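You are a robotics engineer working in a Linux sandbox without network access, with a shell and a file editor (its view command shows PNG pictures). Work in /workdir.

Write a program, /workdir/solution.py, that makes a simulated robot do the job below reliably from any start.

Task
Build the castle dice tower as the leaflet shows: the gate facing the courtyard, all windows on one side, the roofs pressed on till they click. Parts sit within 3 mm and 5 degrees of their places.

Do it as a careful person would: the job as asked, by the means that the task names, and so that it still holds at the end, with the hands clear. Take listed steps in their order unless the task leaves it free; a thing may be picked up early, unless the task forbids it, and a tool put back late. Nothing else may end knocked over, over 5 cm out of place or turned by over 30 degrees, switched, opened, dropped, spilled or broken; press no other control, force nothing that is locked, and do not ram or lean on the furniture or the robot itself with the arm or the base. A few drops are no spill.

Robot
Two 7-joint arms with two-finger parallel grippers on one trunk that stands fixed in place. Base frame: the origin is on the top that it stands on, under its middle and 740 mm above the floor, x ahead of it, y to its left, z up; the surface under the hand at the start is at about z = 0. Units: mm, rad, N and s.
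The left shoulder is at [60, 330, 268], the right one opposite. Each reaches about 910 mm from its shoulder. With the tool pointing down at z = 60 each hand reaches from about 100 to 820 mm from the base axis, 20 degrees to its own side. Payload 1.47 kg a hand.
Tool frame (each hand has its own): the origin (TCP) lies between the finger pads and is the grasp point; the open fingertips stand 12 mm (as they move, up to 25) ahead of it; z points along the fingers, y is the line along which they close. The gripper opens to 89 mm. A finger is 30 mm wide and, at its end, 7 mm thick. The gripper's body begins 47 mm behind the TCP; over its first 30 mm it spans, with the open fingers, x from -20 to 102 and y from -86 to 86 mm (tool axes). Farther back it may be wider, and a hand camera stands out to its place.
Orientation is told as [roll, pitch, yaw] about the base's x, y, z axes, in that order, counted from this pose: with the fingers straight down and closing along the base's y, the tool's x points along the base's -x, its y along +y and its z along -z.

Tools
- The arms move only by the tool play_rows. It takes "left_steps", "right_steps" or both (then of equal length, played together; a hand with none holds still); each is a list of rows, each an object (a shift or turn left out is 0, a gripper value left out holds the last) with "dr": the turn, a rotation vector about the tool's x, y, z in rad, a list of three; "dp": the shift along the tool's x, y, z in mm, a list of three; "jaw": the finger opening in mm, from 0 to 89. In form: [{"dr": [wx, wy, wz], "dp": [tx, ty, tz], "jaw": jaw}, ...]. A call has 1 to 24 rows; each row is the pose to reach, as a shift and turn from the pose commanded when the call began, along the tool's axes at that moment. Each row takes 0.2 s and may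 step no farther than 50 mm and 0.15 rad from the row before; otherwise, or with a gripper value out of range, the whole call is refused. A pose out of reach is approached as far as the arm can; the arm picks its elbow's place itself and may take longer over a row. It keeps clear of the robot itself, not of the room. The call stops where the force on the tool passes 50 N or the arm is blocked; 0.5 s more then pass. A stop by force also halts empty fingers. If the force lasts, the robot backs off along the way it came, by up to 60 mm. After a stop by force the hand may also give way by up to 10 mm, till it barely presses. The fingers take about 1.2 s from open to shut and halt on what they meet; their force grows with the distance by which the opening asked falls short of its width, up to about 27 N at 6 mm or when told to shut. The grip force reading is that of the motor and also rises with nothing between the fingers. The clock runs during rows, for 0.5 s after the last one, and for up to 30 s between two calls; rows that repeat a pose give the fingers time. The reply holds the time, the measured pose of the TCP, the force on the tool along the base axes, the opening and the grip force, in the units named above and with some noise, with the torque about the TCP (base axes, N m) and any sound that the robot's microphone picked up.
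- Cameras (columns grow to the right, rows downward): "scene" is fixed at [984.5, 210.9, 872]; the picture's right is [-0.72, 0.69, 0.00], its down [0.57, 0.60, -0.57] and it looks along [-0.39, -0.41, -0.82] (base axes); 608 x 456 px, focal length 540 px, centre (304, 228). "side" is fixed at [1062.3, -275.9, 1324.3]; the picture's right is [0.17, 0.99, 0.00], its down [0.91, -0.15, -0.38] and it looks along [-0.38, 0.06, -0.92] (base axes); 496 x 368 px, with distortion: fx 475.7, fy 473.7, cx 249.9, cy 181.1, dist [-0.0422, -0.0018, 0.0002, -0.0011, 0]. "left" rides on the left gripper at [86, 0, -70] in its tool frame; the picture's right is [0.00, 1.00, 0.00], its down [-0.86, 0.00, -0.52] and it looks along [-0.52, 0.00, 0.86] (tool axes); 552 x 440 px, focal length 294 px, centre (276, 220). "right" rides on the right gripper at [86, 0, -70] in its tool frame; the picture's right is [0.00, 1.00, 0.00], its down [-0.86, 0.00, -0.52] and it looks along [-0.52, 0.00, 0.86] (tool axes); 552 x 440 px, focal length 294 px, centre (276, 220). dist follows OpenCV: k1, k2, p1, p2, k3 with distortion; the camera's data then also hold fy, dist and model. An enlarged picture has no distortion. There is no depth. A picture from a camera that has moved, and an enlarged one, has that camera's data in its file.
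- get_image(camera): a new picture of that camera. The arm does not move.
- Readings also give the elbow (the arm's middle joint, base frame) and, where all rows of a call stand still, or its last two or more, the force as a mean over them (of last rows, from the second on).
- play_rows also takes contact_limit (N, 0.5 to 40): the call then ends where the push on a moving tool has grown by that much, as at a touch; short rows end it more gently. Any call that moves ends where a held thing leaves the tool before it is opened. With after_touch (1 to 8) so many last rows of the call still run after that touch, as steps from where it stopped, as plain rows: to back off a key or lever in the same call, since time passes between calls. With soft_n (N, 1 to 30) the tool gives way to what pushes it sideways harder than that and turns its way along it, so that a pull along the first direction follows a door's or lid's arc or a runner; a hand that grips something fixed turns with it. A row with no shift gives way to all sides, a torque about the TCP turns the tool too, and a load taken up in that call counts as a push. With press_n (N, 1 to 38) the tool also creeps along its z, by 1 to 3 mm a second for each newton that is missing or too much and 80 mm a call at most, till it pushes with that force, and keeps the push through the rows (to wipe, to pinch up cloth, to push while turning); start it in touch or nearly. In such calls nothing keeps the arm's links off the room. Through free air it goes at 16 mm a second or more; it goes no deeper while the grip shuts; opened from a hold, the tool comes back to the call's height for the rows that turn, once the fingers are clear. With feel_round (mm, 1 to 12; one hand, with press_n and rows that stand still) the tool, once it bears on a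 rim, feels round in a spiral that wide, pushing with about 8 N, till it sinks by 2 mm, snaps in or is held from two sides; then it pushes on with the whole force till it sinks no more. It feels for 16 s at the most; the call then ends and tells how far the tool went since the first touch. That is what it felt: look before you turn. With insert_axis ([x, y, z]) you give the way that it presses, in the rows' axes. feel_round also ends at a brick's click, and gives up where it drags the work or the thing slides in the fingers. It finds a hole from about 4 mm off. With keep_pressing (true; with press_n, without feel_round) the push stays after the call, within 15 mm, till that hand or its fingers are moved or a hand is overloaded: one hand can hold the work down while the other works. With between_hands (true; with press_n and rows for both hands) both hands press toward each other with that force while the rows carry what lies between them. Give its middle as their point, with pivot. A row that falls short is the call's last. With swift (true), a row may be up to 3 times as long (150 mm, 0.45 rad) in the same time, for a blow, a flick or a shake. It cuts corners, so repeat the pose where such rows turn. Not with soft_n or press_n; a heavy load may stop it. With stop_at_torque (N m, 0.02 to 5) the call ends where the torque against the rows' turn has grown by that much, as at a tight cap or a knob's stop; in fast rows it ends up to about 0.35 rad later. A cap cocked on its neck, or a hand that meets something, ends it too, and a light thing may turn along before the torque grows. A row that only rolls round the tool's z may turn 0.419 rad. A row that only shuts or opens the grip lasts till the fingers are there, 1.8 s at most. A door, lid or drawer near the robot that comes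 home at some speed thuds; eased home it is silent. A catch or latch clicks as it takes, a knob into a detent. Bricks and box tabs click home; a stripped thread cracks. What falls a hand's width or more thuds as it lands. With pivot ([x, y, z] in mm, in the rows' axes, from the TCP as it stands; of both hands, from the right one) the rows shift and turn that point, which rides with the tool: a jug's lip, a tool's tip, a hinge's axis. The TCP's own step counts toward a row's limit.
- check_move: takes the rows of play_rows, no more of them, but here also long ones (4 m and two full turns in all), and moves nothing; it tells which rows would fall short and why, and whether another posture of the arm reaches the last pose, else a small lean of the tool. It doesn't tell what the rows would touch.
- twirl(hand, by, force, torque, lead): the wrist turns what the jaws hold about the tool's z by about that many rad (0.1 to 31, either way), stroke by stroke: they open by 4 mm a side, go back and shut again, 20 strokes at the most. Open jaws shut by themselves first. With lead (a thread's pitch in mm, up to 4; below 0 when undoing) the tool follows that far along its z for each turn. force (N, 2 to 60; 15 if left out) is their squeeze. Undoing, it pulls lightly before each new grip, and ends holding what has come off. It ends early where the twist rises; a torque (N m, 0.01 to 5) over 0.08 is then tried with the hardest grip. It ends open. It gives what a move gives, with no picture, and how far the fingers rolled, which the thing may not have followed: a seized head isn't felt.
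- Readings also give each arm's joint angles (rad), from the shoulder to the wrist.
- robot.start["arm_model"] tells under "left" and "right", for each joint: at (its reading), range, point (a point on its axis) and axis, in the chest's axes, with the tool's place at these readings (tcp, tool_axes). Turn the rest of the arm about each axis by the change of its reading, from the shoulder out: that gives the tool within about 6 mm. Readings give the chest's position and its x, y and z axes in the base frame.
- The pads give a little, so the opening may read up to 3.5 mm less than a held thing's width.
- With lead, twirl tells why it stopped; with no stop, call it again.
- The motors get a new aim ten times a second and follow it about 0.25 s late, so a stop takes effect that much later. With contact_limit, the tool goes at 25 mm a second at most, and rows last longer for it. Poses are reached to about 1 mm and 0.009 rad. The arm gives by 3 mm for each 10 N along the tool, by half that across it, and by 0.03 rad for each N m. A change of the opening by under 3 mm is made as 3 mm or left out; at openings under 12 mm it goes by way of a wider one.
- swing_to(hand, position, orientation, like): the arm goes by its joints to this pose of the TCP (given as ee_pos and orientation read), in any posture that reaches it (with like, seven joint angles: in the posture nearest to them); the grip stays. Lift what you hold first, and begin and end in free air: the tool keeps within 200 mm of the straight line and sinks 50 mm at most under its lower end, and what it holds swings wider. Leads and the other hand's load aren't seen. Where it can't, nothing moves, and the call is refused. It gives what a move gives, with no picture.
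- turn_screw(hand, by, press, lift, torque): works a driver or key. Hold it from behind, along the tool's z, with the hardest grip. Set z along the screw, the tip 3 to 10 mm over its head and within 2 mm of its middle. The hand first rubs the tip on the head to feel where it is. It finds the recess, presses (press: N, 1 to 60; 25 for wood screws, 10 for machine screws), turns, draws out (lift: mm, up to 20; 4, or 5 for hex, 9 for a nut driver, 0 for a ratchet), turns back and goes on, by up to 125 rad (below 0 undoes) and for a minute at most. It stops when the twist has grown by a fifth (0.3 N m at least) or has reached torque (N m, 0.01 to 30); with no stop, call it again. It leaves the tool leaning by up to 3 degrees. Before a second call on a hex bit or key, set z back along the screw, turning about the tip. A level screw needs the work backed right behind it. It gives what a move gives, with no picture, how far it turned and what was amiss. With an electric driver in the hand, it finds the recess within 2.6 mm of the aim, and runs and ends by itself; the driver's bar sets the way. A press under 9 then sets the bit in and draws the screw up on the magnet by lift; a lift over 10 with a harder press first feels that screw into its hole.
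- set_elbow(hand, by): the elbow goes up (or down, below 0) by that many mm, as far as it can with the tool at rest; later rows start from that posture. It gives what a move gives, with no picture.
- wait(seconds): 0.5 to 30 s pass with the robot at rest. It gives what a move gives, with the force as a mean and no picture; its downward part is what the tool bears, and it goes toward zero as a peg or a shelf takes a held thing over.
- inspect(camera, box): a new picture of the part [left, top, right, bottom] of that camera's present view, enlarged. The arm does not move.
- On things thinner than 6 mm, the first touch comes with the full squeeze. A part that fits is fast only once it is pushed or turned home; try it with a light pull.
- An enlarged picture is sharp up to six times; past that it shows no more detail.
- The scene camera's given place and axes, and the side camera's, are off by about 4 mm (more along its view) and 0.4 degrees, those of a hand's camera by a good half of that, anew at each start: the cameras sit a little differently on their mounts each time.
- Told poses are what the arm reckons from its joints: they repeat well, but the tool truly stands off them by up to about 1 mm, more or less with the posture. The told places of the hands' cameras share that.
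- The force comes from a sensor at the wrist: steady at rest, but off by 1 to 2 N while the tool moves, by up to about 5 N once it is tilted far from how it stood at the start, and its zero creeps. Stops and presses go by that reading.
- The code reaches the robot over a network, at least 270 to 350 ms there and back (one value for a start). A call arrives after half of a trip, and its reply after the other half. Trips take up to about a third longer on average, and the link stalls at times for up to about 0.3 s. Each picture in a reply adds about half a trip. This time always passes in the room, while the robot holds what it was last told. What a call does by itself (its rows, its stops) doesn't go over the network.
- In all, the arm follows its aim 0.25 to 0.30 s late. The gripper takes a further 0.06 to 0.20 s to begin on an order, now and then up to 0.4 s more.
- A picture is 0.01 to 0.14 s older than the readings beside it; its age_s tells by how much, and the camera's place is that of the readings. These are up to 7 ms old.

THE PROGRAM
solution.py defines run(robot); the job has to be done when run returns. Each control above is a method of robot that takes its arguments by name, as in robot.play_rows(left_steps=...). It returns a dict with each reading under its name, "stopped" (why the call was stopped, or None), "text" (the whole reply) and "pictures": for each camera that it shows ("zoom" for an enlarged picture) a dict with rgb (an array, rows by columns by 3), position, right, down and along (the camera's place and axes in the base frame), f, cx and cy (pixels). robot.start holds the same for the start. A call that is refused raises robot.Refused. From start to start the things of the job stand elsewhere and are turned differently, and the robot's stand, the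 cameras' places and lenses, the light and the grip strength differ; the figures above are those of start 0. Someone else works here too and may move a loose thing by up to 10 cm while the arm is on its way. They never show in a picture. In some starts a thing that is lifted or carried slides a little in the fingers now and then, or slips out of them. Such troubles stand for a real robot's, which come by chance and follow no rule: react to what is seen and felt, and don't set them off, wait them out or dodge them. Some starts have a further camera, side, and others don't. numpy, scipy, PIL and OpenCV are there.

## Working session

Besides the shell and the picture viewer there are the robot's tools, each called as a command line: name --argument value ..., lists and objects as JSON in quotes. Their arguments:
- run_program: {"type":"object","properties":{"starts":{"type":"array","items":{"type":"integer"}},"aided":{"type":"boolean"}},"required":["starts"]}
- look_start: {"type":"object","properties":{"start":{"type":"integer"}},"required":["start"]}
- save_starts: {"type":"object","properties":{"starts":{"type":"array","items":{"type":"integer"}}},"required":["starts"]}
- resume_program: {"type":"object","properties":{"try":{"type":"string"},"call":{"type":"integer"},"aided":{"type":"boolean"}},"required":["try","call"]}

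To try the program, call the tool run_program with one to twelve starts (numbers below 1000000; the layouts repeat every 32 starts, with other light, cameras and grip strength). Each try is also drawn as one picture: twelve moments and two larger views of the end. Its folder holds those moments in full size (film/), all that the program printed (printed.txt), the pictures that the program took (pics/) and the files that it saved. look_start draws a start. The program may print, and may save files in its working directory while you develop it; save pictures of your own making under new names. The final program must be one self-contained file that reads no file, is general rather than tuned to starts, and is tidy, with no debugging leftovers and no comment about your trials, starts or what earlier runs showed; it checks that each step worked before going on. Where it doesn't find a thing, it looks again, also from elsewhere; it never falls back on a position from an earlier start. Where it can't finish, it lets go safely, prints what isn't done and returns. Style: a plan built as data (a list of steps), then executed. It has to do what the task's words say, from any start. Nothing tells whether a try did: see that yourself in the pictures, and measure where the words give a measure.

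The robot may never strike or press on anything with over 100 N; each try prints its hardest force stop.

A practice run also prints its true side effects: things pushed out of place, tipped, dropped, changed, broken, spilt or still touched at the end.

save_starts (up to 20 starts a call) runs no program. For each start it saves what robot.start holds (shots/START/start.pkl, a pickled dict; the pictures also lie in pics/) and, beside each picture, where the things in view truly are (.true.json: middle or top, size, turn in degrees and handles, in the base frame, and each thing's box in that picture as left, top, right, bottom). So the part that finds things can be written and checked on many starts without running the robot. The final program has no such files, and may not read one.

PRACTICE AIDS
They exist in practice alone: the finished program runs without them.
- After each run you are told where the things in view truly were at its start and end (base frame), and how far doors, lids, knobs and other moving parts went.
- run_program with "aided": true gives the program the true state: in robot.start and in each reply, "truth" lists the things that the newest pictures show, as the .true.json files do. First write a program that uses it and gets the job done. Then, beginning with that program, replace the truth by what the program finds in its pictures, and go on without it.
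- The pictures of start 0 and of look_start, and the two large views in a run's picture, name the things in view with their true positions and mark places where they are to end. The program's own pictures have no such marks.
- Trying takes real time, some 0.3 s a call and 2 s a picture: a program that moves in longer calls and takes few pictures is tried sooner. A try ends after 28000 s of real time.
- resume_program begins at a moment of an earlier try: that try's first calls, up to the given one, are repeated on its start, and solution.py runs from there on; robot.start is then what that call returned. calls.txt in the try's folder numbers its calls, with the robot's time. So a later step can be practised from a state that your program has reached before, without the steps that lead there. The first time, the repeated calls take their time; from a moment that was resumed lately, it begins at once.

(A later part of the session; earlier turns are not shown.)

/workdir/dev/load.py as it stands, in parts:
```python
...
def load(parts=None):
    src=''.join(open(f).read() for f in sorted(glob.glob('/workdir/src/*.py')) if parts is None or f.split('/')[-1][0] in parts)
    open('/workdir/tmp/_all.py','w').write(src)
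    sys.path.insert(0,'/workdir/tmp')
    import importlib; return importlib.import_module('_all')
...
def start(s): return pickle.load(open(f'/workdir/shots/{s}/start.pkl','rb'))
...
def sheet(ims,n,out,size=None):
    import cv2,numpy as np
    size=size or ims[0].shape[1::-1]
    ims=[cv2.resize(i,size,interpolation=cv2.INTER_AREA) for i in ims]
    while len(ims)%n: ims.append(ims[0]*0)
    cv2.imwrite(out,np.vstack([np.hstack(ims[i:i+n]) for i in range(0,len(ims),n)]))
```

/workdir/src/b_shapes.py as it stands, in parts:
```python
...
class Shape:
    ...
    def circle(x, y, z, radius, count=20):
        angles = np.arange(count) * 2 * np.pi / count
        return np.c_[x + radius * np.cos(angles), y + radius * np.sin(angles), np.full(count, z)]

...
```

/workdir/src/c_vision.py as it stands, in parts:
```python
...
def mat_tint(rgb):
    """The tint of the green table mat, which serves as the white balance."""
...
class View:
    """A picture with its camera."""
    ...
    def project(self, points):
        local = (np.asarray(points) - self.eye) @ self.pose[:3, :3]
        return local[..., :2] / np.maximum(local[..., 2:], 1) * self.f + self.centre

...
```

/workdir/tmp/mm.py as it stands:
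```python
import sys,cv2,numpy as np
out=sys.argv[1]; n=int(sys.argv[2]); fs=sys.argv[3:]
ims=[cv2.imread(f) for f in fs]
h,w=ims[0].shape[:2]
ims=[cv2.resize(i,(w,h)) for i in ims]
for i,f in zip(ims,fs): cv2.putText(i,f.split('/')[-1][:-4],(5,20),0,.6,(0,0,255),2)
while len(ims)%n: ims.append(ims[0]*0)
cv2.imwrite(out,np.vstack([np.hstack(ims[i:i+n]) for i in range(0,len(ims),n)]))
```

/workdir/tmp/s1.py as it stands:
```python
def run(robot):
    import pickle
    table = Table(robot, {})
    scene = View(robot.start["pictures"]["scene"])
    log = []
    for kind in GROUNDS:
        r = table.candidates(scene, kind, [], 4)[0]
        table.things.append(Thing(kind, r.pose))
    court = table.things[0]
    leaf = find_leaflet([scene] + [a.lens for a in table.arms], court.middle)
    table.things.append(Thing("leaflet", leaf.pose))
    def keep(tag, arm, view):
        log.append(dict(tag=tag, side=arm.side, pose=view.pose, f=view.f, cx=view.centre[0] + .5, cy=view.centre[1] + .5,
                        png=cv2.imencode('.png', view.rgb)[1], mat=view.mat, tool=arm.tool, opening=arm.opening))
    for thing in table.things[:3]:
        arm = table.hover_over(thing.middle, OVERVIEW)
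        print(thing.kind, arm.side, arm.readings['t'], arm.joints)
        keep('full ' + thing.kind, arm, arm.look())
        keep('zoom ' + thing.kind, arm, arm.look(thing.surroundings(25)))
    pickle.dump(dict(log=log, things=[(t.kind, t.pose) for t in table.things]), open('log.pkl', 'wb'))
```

run_program --starts '[1,3,9,10,14,25]'

```text
start 1: the program ran to its end; ended at 24 s after 14 calls; force stops 0; side effects: none; picture: runs/012_start1/film.png
truly, at the start (base frame, mm): castle courtyard middle [461.0, -43.0, 7.0], turned 71.0 degrees; grey gatehouse middle [591.0, -241.0, 34.0], turned 131.0 degrees; beige storey middle [760.0, -254.0, 28.0], turned 131.0 degrees; purple storey middle [682.0, -163.0, 28.0], turned 131.0 degrees; battlement crown middle [669.0, -332.0, 24.0], turned 131.0 degrees; long rampart middle [354.0, 206.0, 21.0], turned 130.0 degrees; long rampart middle [312.0, 171.0, 21.0], turned 130.0 degrees; short rampart middle [277.0, 298.0, 21.0], turned -140.0 degrees; corner pillar middle [245.0, 48.0, 26.0], turned 130.0 degrees; red pennant middle [164.0, 144.0, 30.0], turned 130.0 degrees; corner pillar middle [210.0, 90.0, 26.0], turned 130.0 degrees; yellow pennant middle [122.0, 194.0, 30.0], turned 130.0 degrees; blue turret roof middle [294.0, 96.0, 17.0], turned 130.0 degrees; blue turret roof middle [258.0, 138.0, 17.0], turned 130.0 degrees; blue turret roof middle [206.0, 173.0, 11.0], turned 69.0 degrees; blue turret roof middle [187.0, 222.0, 17.0], turned 130.0 degrees
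truly, at the end (base frame, mm): castle courtyard middle [461.0, -43.0, 7.0], turned 71.0 degrees; grey gatehouse middle [591.0, -241.0, 34.0], turned 131.0 degrees; beige storey middle [760.0, -254.0, 28.0], turned 131.0 degrees; purple storey middle [682.0, -163.0, 28.0], turned 131.0 degrees; battlement crown middle [669.0, -332.0, 24.0], turned 131.0 degrees; long rampart middle [354.0, 206.0, 21.0], turned 130.0 degrees; long rampart middle [312.0, 171.0, 21.0], turned 130.0 degrees; short rampart middle [277.0, 298.0, 21.0], turned -140.0 degrees; corner pillar middle [245.0, 48.0, 26.0], turned 130.0 degrees; red pennant middle [164.0, 144.0, 30.0], turned 130.0 degrees; corner pillar middle [210.0, 90.0, 26.0], turned 130.0 degrees; yellow pennant middle [122.0, 194.0, 30.0], turned 130.0 degrees; blue turret roof middle [294.0, 96.0, 17.0], turned 130.0 degrees; blue turret roof middle [258.0, 138.0, 17.0], turned 130.0 degrees; blue turret roof middle [206.0, 173.0, 11.0], turned 69.0 degrees; blue turret roof middle [187.0, 222.0, 17.0], turned 130.0 degrees
courtyard right 9.1 [ 0.754  0.051 -0.147  1.817  0.007  1.274 -0.005]
orange tray right 14.1 [ 0.131  0.529 -0.003  1.157  0.     1.454  0.002]
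white tray left 21.4 [ 6.810e-01 -8.340e-01  7.000e-03  2.550e+00  2.000e-03  1.426e+00
 -3.000e-03]

start 3: the program ran to its end; ended at 24 s after 14 calls; force stops 0; side effects: none; picture: runs/012_start3/film.png
truly, at the start (base frame, mm): castle courtyard middle [520.0, -181.0, 7.0], turned -140.0 degrees; grey gatehouse middle [488.0, -425.0, 34.0], turned 88.0 degrees; beige storey middle [605.0, -549.0, 28.0], turned 88.0 degrees; purple storey middle [608.0, -429.0, 28.0], turned 88.0 degrees; battlement crown middle [485.0, -545.0, 24.0], turned 88.0 degrees; long rampart middle [644.0, 48.0, 21.0], turned 88.0 degrees; long rampart middle [589.0, 50.0, 21.0], turned 88.0 degrees; short rampart middle [647.0, 168.0, 21.0], turned 178.0 degrees; corner pillar middle [458.0, 3.0, 26.0], turned 88.0 degrees; red pennant middle [461.0, 129.0, 30.0], turned 88.0 degrees; corner pillar middle [459.0, 58.0, 26.0], turned 88.0 degrees; yellow pennant middle [463.0, 194.0, 30.0], turned 88.0 degrees; blue turret roof middle [526.0, 6.0, 17.0], turned 88.0 degrees; blue turret roof middle [527.0, 61.0, 17.0], turned 88.0 degrees; blue turret roof middle [514.0, 103.0, 11.0], turned 93.0 degrees; blue turret roof middle [531.0, 171.0, 17.0], turned 88.0 degrees
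truly, at the end (base frame, mm): castle courtyard middle [520.0, -181.0, 7.0], turned -140.0 degrees; grey gatehouse middle [488.0, -425.0, 34.0], turned 88.0 degrees; beige storey middle [605.0, -549.0, 28.0], turned 88.0 degrees; purple storey middle [608.0, -429.0, 28.0], turned 88.0 degrees; battlement crown middle [485.0, -545.0, 24.0], turned 88.0 degrees; long rampart middle [644.0, 48.0, 21.0], turned 88.0 degrees; long rampart middle [589.0, 50.0, 21.0], turned 88.0 degrees; short rampart middle [647.0, 168.0, 21.0], turned 178.0 degrees; corner pillar middle [458.0, 3.0, 26.0], turned 88.0 degrees; red pennant middle [461.0, 129.0, 30.0], turned 88.0 degrees; corner pillar middle [459.0, 58.0, 26.0], turned 88.0 degrees; yellow pennant middle [463.0, 194.0, 30.0], turned 88.0 degrees; blue turret roof middle [526.0, 6.0, 17.0], turned 88.0 degrees; blue turret roof middle [527.0, 61.0, 17.0], turned 88.0 degrees; blue turret roof middle [514.0, 103.0, 11.0], turned 93.0 degrees; blue turret roof middle [531.0, 171.0, 17.0], turned 88.0 degrees
courtyard right 9.1 [ 0.469  0.014 -0.166  1.861  0.     1.269 -0.002]
orange tray right 14.1 [-0.271  0.094 -0.04   1.765  0.003  1.286 -0.005]
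white tray left 21.3 [0.464 0.229 0.    1.592 0.002 1.326 0.002]

start 9: the program ran to its end; ended at 24 s after 14 calls; force stops 0; side effects: none; picture: runs/012_start9/film.png
truly, at the start (base frame, mm): castle courtyard middle [516.0, -173.0, 7.0], turned -164.0 degrees; grey gatehouse middle [490.0, -448.0, 34.0], turned 93.0 degrees; beige storey middle [617.0, -561.0, 28.0], turned 93.0 degrees; purple storey middle [610.0, -441.0, 28.0], turned 93.0 degrees; battlement crown middle [498.0, -568.0, 24.0], turned 93.0 degrees; long rampart middle [649.0, 61.0, 21.0], turned 93.0 degrees; long rampart middle [594.0, 58.0, 21.0], turned 93.0 degrees; short rampart middle [642.0, 180.0, 21.0], turned -177.0 degrees; corner pillar middle [467.0, 1.0, 26.0], turned 93.0 degrees; red pennant middle [460.0, 126.0, 30.0], turned 93.0 degrees; corner pillar middle [464.0, 56.0, 26.0], turned 93.0 degrees; yellow pennant middle [457.0, 191.0, 30.0], turned 93.0 degrees; blue turret roof middle [534.0, 10.0, 17.0], turned 93.0 degrees; blue turret roof middle [531.0, 64.0, 17.0], turned 93.0 degrees; blue turret roof middle [541.0, 135.0, 11.0], turned 144.0 degrees; blue turret roof middle [526.0, 174.0, 17.0], turned 93.0 degrees
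truly, at the end (base frame, mm): castle courtyard middle [516.0, -173.0, 7.0], turned -164.0 degrees; grey gatehouse middle [490.0, -448.0, 34.0], turned 93.0 degrees; beige storey middle [617.0, -561.0, 28.0], turned 93.0 degrees; purple storey middle [610.0, -441.0, 28.0], turned 93.0 degrees; battlement crown middle [498.0, -568.0, 24.0], turned 93.0 degrees; long rampart middle [649.0, 61.0, 21.0], turned 93.0 degrees; long rampart middle [594.0, 58.0, 21.0], turned 93.0 degrees; short rampart middle [642.0, 180.0, 21.0], turned -177.0 degrees; corner pillar middle [467.0, 1.0, 26.0], turned 93.0 degrees; red pennant middle [460.0, 126.0, 30.0], turned 93.0 degrees; corner pillar middle [464.0, 56.0, 26.0], turned 93.0 degrees; yellow pennant middle [457.0, 191.0, 30.0], turned 93.0 degrees; blue turret roof middle [534.0, 10.0, 17.0], turned 93.0 degrees; blue turret roof middle [531.0, 64.0, 17.0], turned 93.0 degrees; blue turret roof middle [541.0, 135.0, 11.0], turned 144.0 degrees; blue turret roof middle [526.0, 174.0, 17.0], turned 93.0 degrees
courtyard right 9.3 [ 0.524  0.03  -0.199  1.843  0.002  1.271 -0.002]
orange tray right 13.8 [-0.326  0.164 -0.017  1.677  0.005  1.3   -0.007]
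white tray left 21.2 [ 0.394  0.209  0.033  1.618 -0.009  1.312  0.005]

start 10: the program ran to its end; ended at 24 s after 14 calls; force stops 0; side effects: none; picture: runs/012_start10/film.png
truly, at the start (base frame, mm): castle courtyard middle [544.0, -186.0, 7.0], turned -162.0 degrees; grey gatehouse middle [492.0, -460.0, 34.0], turned 96.0 degrees; beige storey middle [624.0, -566.0, 28.0], turned 96.0 degrees; purple storey middle [612.0, -447.0, 28.0], turned 96.0 degrees; battlement crown middle [505.0, -579.0, 24.0], turned 96.0 degrees; long rampart middle [656.0, 59.0, 21.0], turned 88.0 degrees; long rampart middle [601.0, 61.0, 21.0], turned 88.0 degrees; short rampart middle [661.0, 179.0, 21.0], turned 178.0 degrees; corner pillar middle [469.0, 17.0, 26.0], turned 88.0 degrees; red pennant middle [474.0, 142.0, 30.0], turned 88.0 degrees; corner pillar middle [471.0, 72.0, 26.0], turned 88.0 degrees; yellow pennant middle [477.0, 207.0, 30.0], turned 88.0 degrees; blue turret roof middle [537.0, 19.0, 17.0], turned 88.0 degrees; blue turret roof middle [535.0, 71.0, 11.0], turned 74.0 degrees; blue turret roof middle [527.0, 138.0, 11.0], turned 44.0 degrees; blue turret roof middle [544.0, 184.0, 17.0], turned 88.0 degrees
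truly, at the end (base frame, mm): castle courtyard middle [544.0, -186.0, 7.0], turned -162.0 degrees; grey gatehouse middle [492.0, -460.0, 34.0], turned 96.0 degrees; beige storey middle [624.0, -566.0, 28.0], turned 96.0 degrees; purple storey middle [612.0, -447.0, 28.0], turned 96.0 degrees; battlement crown middle [505.0, -579.0, 24.0], turned 96.0 degrees; long rampart middle [656.0, 59.0, 21.0], turned 88.0 degrees; long rampart middle [601.0, 61.0, 21.0], turned 88.0 degrees; short rampart middle [661.0, 179.0, 21.0], turned 178.0 degrees; corner pillar middle [469.0, 17.0, 26.0], turned 88.0 degrees; red pennant middle [474.0, 142.0, 30.0], turned 88.0 degrees; corner pillar middle [471.0, 72.0, 26.0], turned 88.0 degrees; yellow pennant middle [477.0, 207.0, 30.0], turned 88.0 degrees; blue turret roof middle [537.0, 19.0, 17.0], turned 88.0 degrees; blue turret roof middle [535.0, 71.0, 11.0], turned 74.0 degrees; blue turret roof middle [527.0, 138.0, 11.0], turned 44.0 degrees; blue turret roof middle [544.0, 184.0, 17.0], turned 88.0 degrees
courtyard right 9.4 [ 0.597  0.038 -0.293  1.834  0.009  1.272 -0.005]
orange tray right 14.6 [-0.339  0.126 -0.021  1.723  0.003  1.295 -0.003]
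white tray left 21.1 [ 0.276  0.627 -0.002  1.293 -0.005  0.726  0.003]

start 14: the program ran to its end; ended at 24 s after 14 calls; force stops 0; side effects: none; picture: runs/012_start14/film.png
truly, at the start (base frame, mm): castle courtyard middle [444.0, -89.0, 7.0], turned 51.0 degrees; grey gatehouse middle [565.0, -225.0, 34.0], turned 135.0 degrees; beige storey middle [735.0, -224.0, 28.0], turned 135.0 degrees; purple storey middle [650.0, -139.0, 28.0], turned 135.0 degrees; battlement crown middle [651.0, -309.0, 24.0], turned 135.0 degrees; long rampart middle [354.0, 212.0, 21.0], turned 135.0 degrees; long rampart middle [315.0, 173.0, 21.0], turned 135.0 degrees; short rampart middle [269.0, 297.0, 21.0], turned -135.0 degrees; corner pillar middle [258.0, 46.0, 26.0], turned 135.0 degrees; red pennant middle [169.0, 135.0, 30.0], turned 135.0 degrees; corner pillar middle [219.0, 85.0, 26.0], turned 135.0 degrees; yellow pennant middle [123.0, 181.0, 30.0], turned 135.0 degrees; blue turret roof middle [303.0, 98.0, 17.0], turned 135.0 degrees; blue turret roof middle [285.0, 156.0, 11.0], turned -45.0 degrees; blue turret roof middle [221.0, 145.0, 11.0], turned -153.0 degrees; blue turret roof middle [186.0, 214.0, 17.0], turned 135.0 degrees
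truly, at the end (base frame, mm): castle courtyard middle [444.0, -89.0, 7.0], turned 51.0 degrees; grey gatehouse middle [565.0, -225.0, 34.0], turned 135.0 degrees; beige storey middle [735.0, -224.0, 28.0], turned 135.0 degrees; purple storey middle [650.0, -139.0, 28.0], turned 135.0 degrees; battlement crown middle [651.0, -309.0, 24.0], turned 135.0 degrees; long rampart middle [354.0, 212.0, 21.0], turned 135.0 degrees; long rampart middle [315.0, 173.0, 21.0], turned 135.0 degrees; short rampart middle [269.0, 297.0, 21.0], turned -135.0 degrees; corner pillar middle [258.0, 46.0, 26.0], turned 135.0 degrees; red pennant middle [169.0, 135.0, 30.0], turned 135.0 degrees; corner pillar middle [219.0, 85.0, 26.0], turned 135.0 degrees; yellow pennant middle [123.0, 181.0, 30.0], turned 135.0 degrees; blue turret roof middle [303.0, 98.0, 17.0], turned 135.0 degrees; blue turret roof middle [285.0, 156.0, 11.0], turned -45.0 degrees; blue turret roof middle [221.0, 145.0, 11.0], turned -153.0 degrees; blue turret roof middle [186.0, 214.0, 17.0], turned 135.0 degrees
courtyard right 8.7 [ 0.586 -0.089 -0.012  1.976 -0.003  1.258  0.   ]
orange tray right 13.6 [ 0.185  0.405  0.     1.344 -0.003  1.395  0.002]
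white tray left 21.2 [ 0.684 -0.867 -0.009  2.564 -0.007  1.447  0.005]

start 25: the program ran to its end; ended at 24 s after 14 calls; force stops 0; side effects: none; picture: runs/012_start25/film.png
truly, at the start (base frame, mm): castle courtyard middle [472.0, 5.0, 7.0], turned 5.0 degrees; grey gatehouse middle [586.0, -239.0, 34.0], turned 133.0 degrees; beige storey middle [755.0, -244.0, 28.0], turned 133.0 degrees; purple storey middle [672.0, -157.0, 28.0], turned 134.0 degrees; battlement crown middle [668.0, -327.0, 24.0], turned 134.0 degrees; long rampart middle [357.0, 215.0, 21.0], turned 133.0 degrees; long rampart middle [316.0, 178.0, 21.0], turned 133.0 degrees; short rampart middle [276.0, 304.0, 21.0], turned -137.0 degrees; corner pillar middle [254.0, 53.0, 26.0], turned 133.0 degrees; red pennant middle [169.0, 146.0, 30.0], turned 132.0 degrees; corner pillar middle [217.0, 94.0, 26.0], turned 133.0 degrees; yellow pennant middle [125.0, 194.0, 30.0], turned 132.0 degrees; blue turret roof middle [301.0, 103.0, 17.0], turned 133.0 degrees; blue turret roof middle [225.0, 170.0, 11.0], turned 2.0 degrees; blue turret roof middle [265.0, 225.0, 11.0], turned -36.0 degrees; blue turret roof middle [189.0, 224.0, 17.0], turned 132.0 degrees
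truly, at the end (base frame, mm): castle courtyard middle [472.0, 5.0, 7.0], turned 5.0 degrees; grey gatehouse middle [586.0, -239.0, 34.0], turned 133.0 degrees; beige storey middle [755.0, -244.0, 28.0], turned 133.0 degrees; purple storey middle [672.0, -157.0, 28.0], turned 134.0 degrees; battlement crown middle [668.0, -327.0, 24.0], turned 134.0 degrees; long rampart middle [357.0, 215.0, 21.0], turned 133.0 degrees; long rampart middle [316.0, 178.0, 21.0], turned 133.0 degrees; short rampart middle [276.0, 304.0, 21.0], turned -137.0 degrees; corner pillar middle [254.0, 53.0, 26.0], turned 133.0 degrees; red pennant middle [169.0, 146.0, 30.0], turned 132.0 degrees; corner pillar middle [217.0, 94.0, 26.0], turned 133.0 degrees; yellow pennant middle [125.0, 194.0, 30.0], turned 132.0 degrees; blue turret roof middle [301.0, 103.0, 17.0], turned 133.0 degrees; blue turret roof middle [225.0, 170.0, 11.0], turned 2.0 degrees; blue turret roof middle [265.0, 225.0, 11.0], turned -36.0 degrees; blue turret roof middle [189.0, 224.0, 17.0], turned 132.0 degrees
courtyard right 8.9 [ 0.688  0.204 -0.005  1.623  0.002  1.316 -0.003]
orange tray right 13.7 [ 0.159  0.517 -0.007  1.176  0.003  1.452 -0.003]
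white tray left 21.6 [ 6.300e-01 -8.410e-01  3.000e-03  2.550e+00 -2.000e-03  1.436e+00
  2.000e-03]
```

```bash
ls /workdir/runs
```

```text
002_start1
004_start2
005_start2
006_start0
007_start2
008_start2
009_start0
010_start0
011_start0
012_start1
012_start10
012_start14
012_start25
012_start3
012_start9
```

```bash
cd /workdir && cat > dev/views.py <<'EOF'
import pickle,cv2,numpy as np
def view_of(M,e):
    return M.View(dict(f=e['f'],cx=e['cx'],cy=e['cy'],rgb=cv2.imdecode(e['png'],1)),e['pose'],e['mat'])
KIND={'courtyard':'courtyard','gatehouse':'gatehouse','beige':'beige storey','purple':'purple storey','crown':'crown','long':'long rampart','short':'short rampart','pillar':'pillar','red':'red pennant','yellow':'yellow pennant','roof':'roof'}
def kind_of(t): return [v for k,v in KIND.items() if k in t['name'].split()][0]
EOF
python3 - <<'EOF'
import sys; sys.path.insert(0,'dev')
from load import *; from views import *
M=load('abcdef'); ims=[]
for s in (1,3,9,10,14,25):
    L=pickle.load(open(f'runs/012_start{s}/log.pkl','rb'))['log']
    for e in L:
        v=view_of(M,e)
        if e['tag'].startswith('zoom') or 'court' in e['tag']: ims.append(v.rgb[...,::-1])
        if e['tag'].startswith('full'): print(s,e['tag'],e['side'],np.round(e['mat'],2),np.round(M.mat_tint(v.rgb),2))
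sheet(ims,4,'tmp/a.png',(414,330))
EOF
```

```text
1 full courtyard right [0.01 0.14 4.85] [0.02 0.14 4.82]
1 full orange tray right [0.01 0.14 4.85] [-0.02  0.14  4.86]
1 full white tray left [0.03 0.17 4.81] [-0.    0.16  4.9 ]
3 full courtyard right [-0.04  0.16  4.64] [-0.04  0.16  4.65]
3 full orange tray right [-0.04  0.16  4.64] [-0.05  0.16  4.78]
3 full white tray left [-0.07  0.16  4.93] [-0.07  0.16  4.91]
9 full courtyard right [0.04 0.17 4.87] [0.04 0.17 4.81]
9 full orange tray right [0.04 0.17 4.87] [0.04 0.16 4.95]
9 full white tray left [0.03 0.17 4.89] [0.03 0.17 4.78]
10 full courtyard right [-0.    0.15  4.65] [-0.01  0.15  4.74]
10 full orange tray right [-0.    0.15  4.65] [-0.02  0.15  4.84]
10 full white tray left [-0.01  0.16  4.98] [-0.01  0.16  4.78]
14 full courtyard right [0.01 0.15 4.72] [0.01 0.15 4.67]
14 full orange tray right [0.01 0.15 4.72] [0.01 0.15 4.79]
14 full white tray left [-0.04  0.15  4.64] [-0.04  0.14  4.98]
25 full courtyard right [-0.07  0.15  4.73] [-0.07  0.15  4.82]
25 full orange tray right [-0.07  0.15  4.73] [-0.09  0.15  4.99]
25 full white tray left [-0.04  0.15  4.63] [-0.06  0.14  4.75]
```

View /workdir/tmp/a.png

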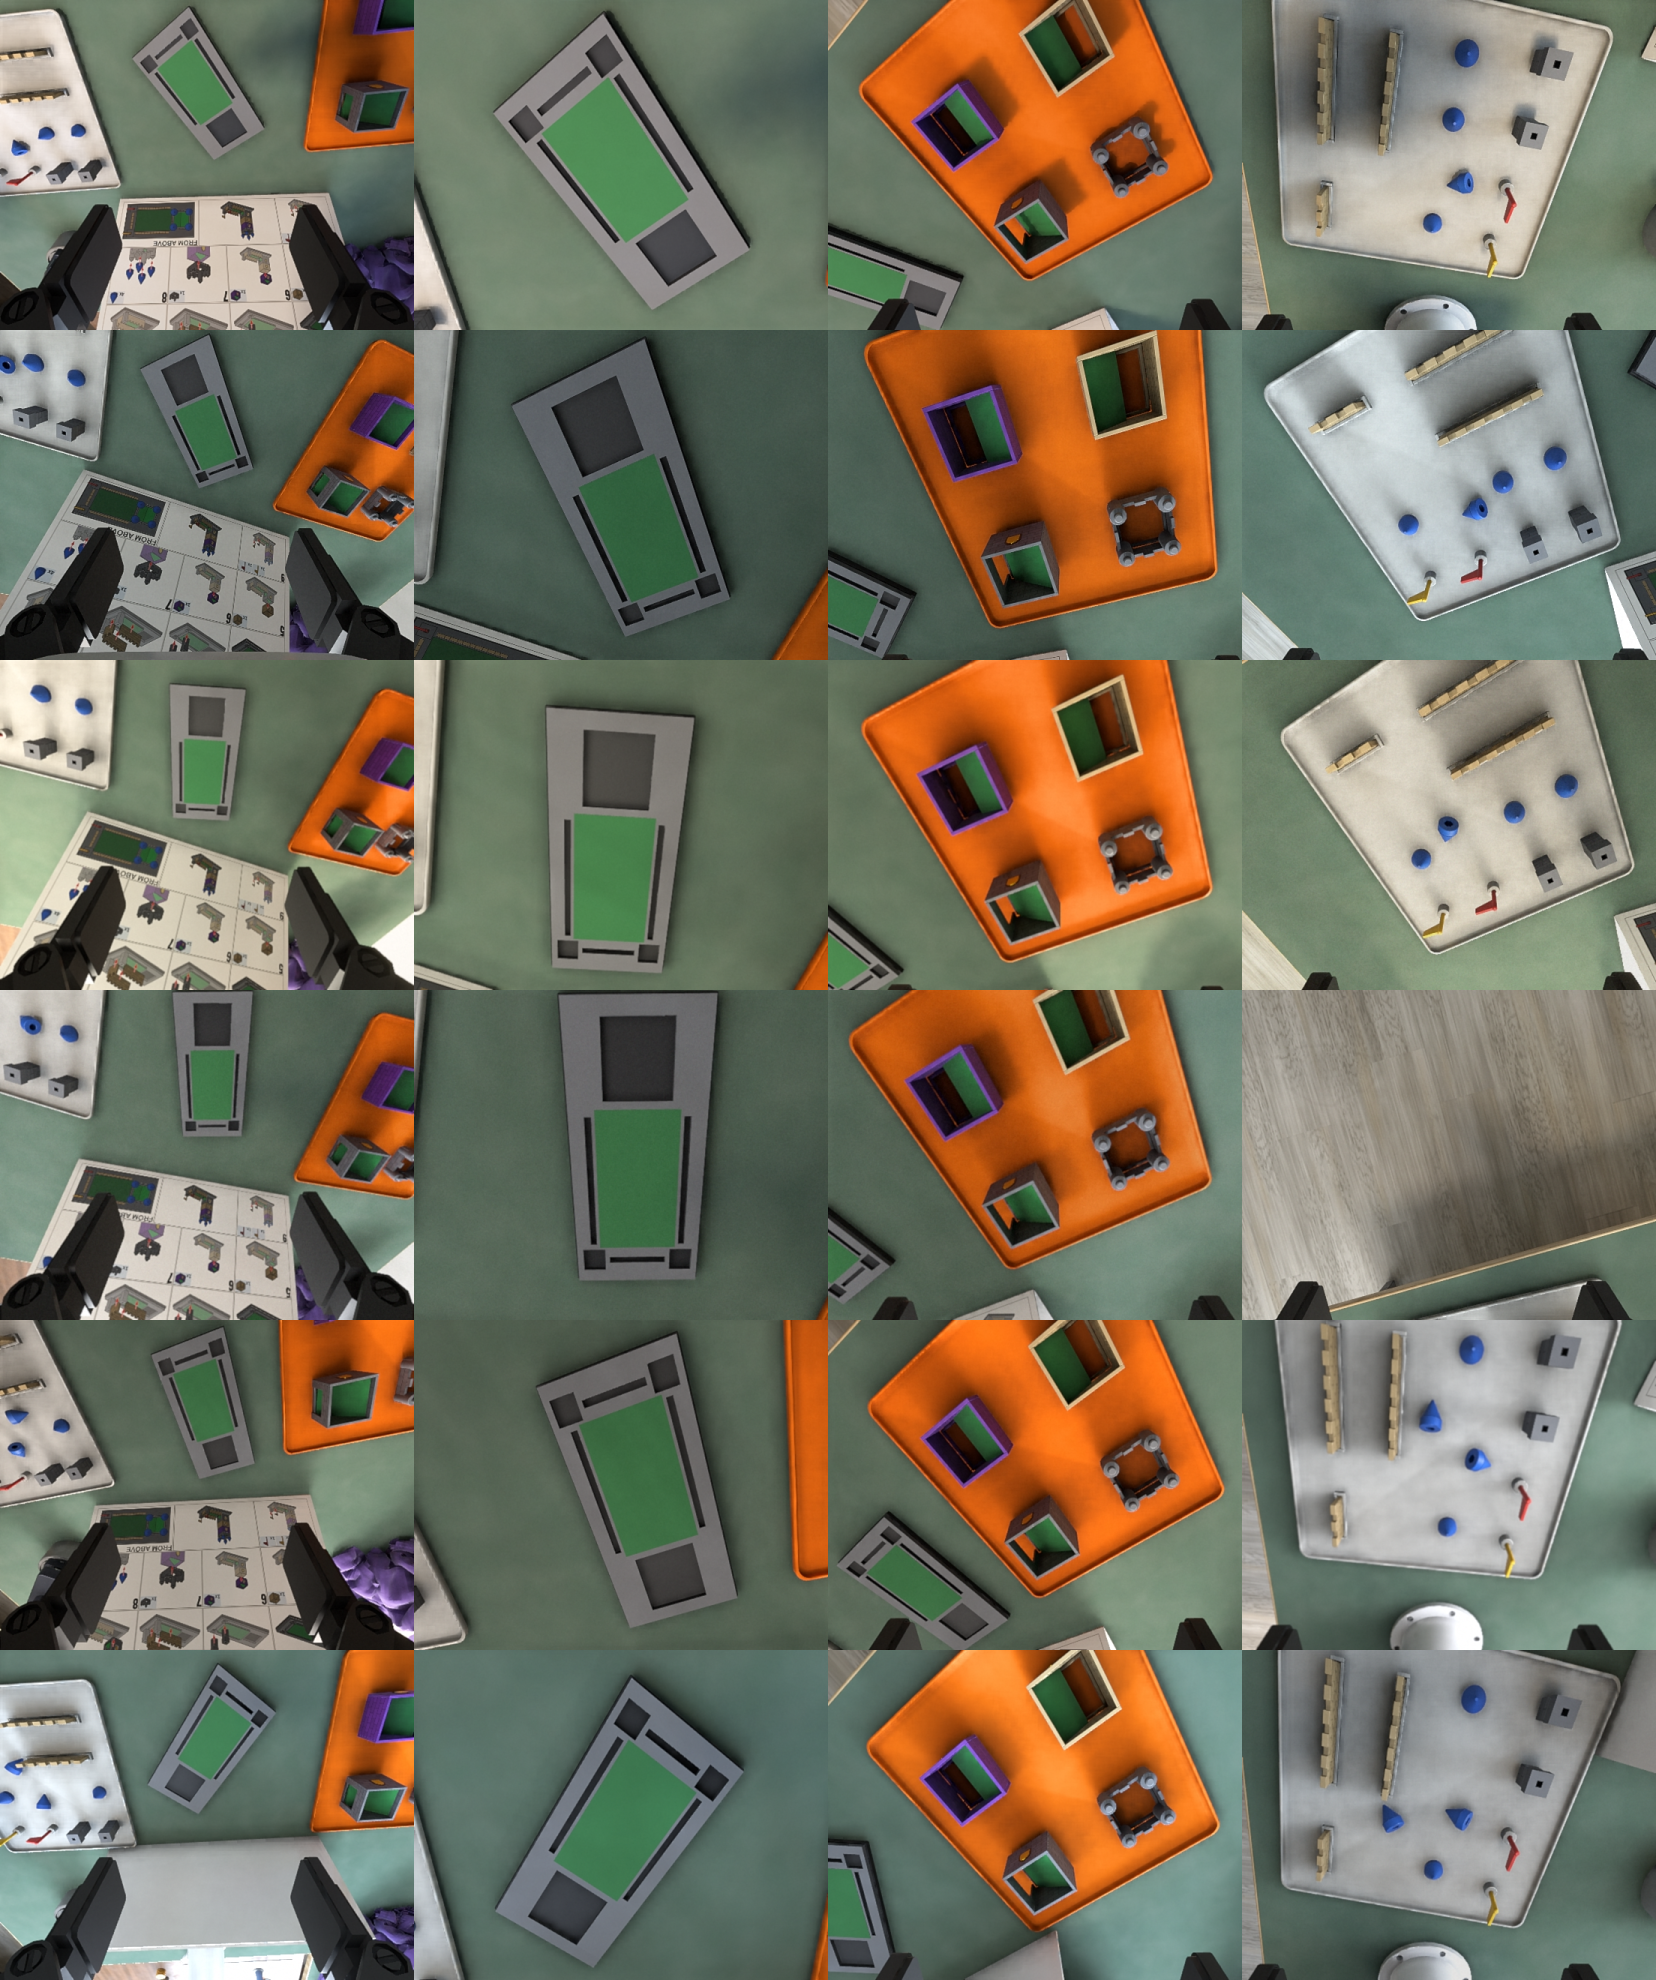

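```bash
cd /workdir && python3 tmp/mm.py tmp/a.png 3 shots/25/pics/000_scene.png shots/25/pics/000_right.png shots/25/pics/000_left.png shots/28/pics/000_scene.png shots/10/pics/000_scene.png shots/19/pics/000_scene.png; ls shots/25/pics shots/28/pics
```

```text
shots/25/pics:
000_left.json
000_left.png
000_left.true.json
000_right.json
000_right.png
000_right.true.json
000_scene.json
000_scene.png
000_scene.true.json
000_side.json
000_side.png
000_side.true.json

shots/28/pics:
000_left.json
000_left.png
000_left.true.json
000_right.json
000_right.png
000_right.true.json
000_scene.json
000_scene.png
000_scene.true.json
000_side.json
000_side.png
000_side.true.json
```

View /workdir/tmp/a.png

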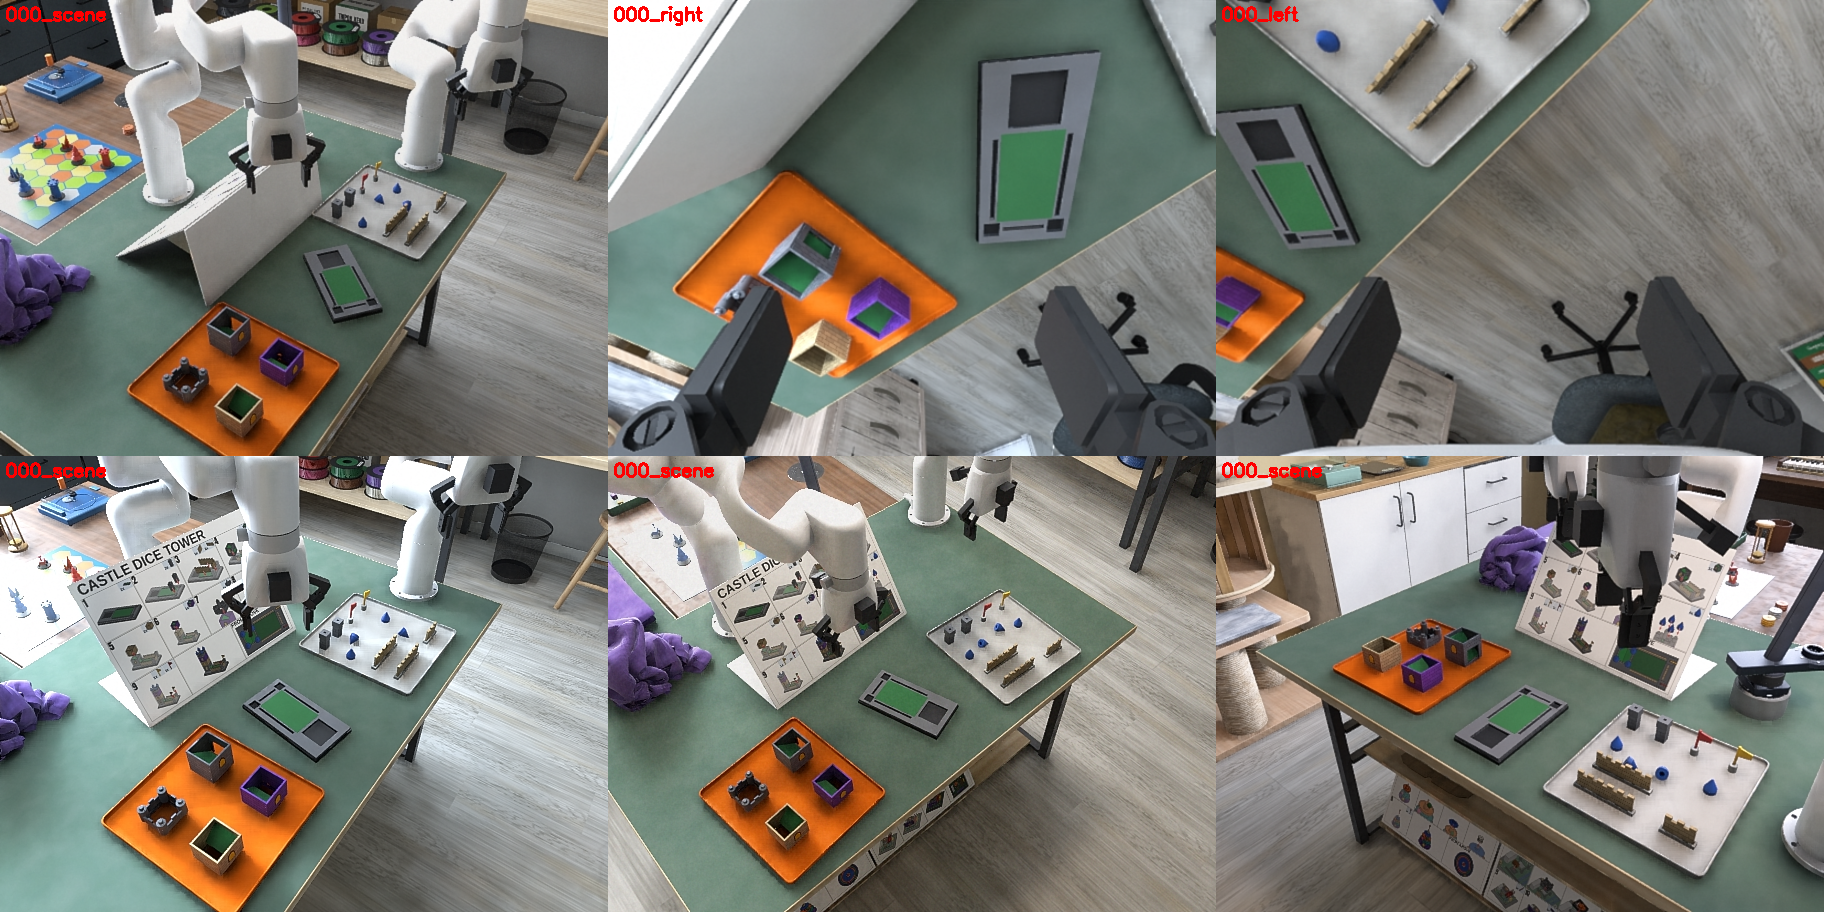

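```bash
cd /workdir && cat > tmp/post.py <<'EOF'
import sys; sys.path.insert(0,'dev')
from load import *
import cv2,numpy as np
M=load('abcdef'); ims=[]
for s in (1,14,19):
  st=start(s)
  for c in st['pictures']:
    if c in('left','right'): continue
    v=M.View(st['pictures'][c]); im=v.rgb[...,::-1].copy()
    for z,col in((0,(0,0,255)),(100,(0,255,255))):
      for x in(-100,0,100):
        for y in(-100,0,100):
            u=v.project([x,y,z]); cv2.circle(im,tuple(np.round(u).astype(int)),3 if x or y else 5,col,-1)
    cv2.putText(im,f'{s} {c} {np.round(v.eye)}',(5,20),0,.6,(0,0,255),2); ims.append(im)
sheet(ims,3,'tmp/a.png',(608,456))
EOF
python3 tmp/post.py
```

```text
(no output)
```

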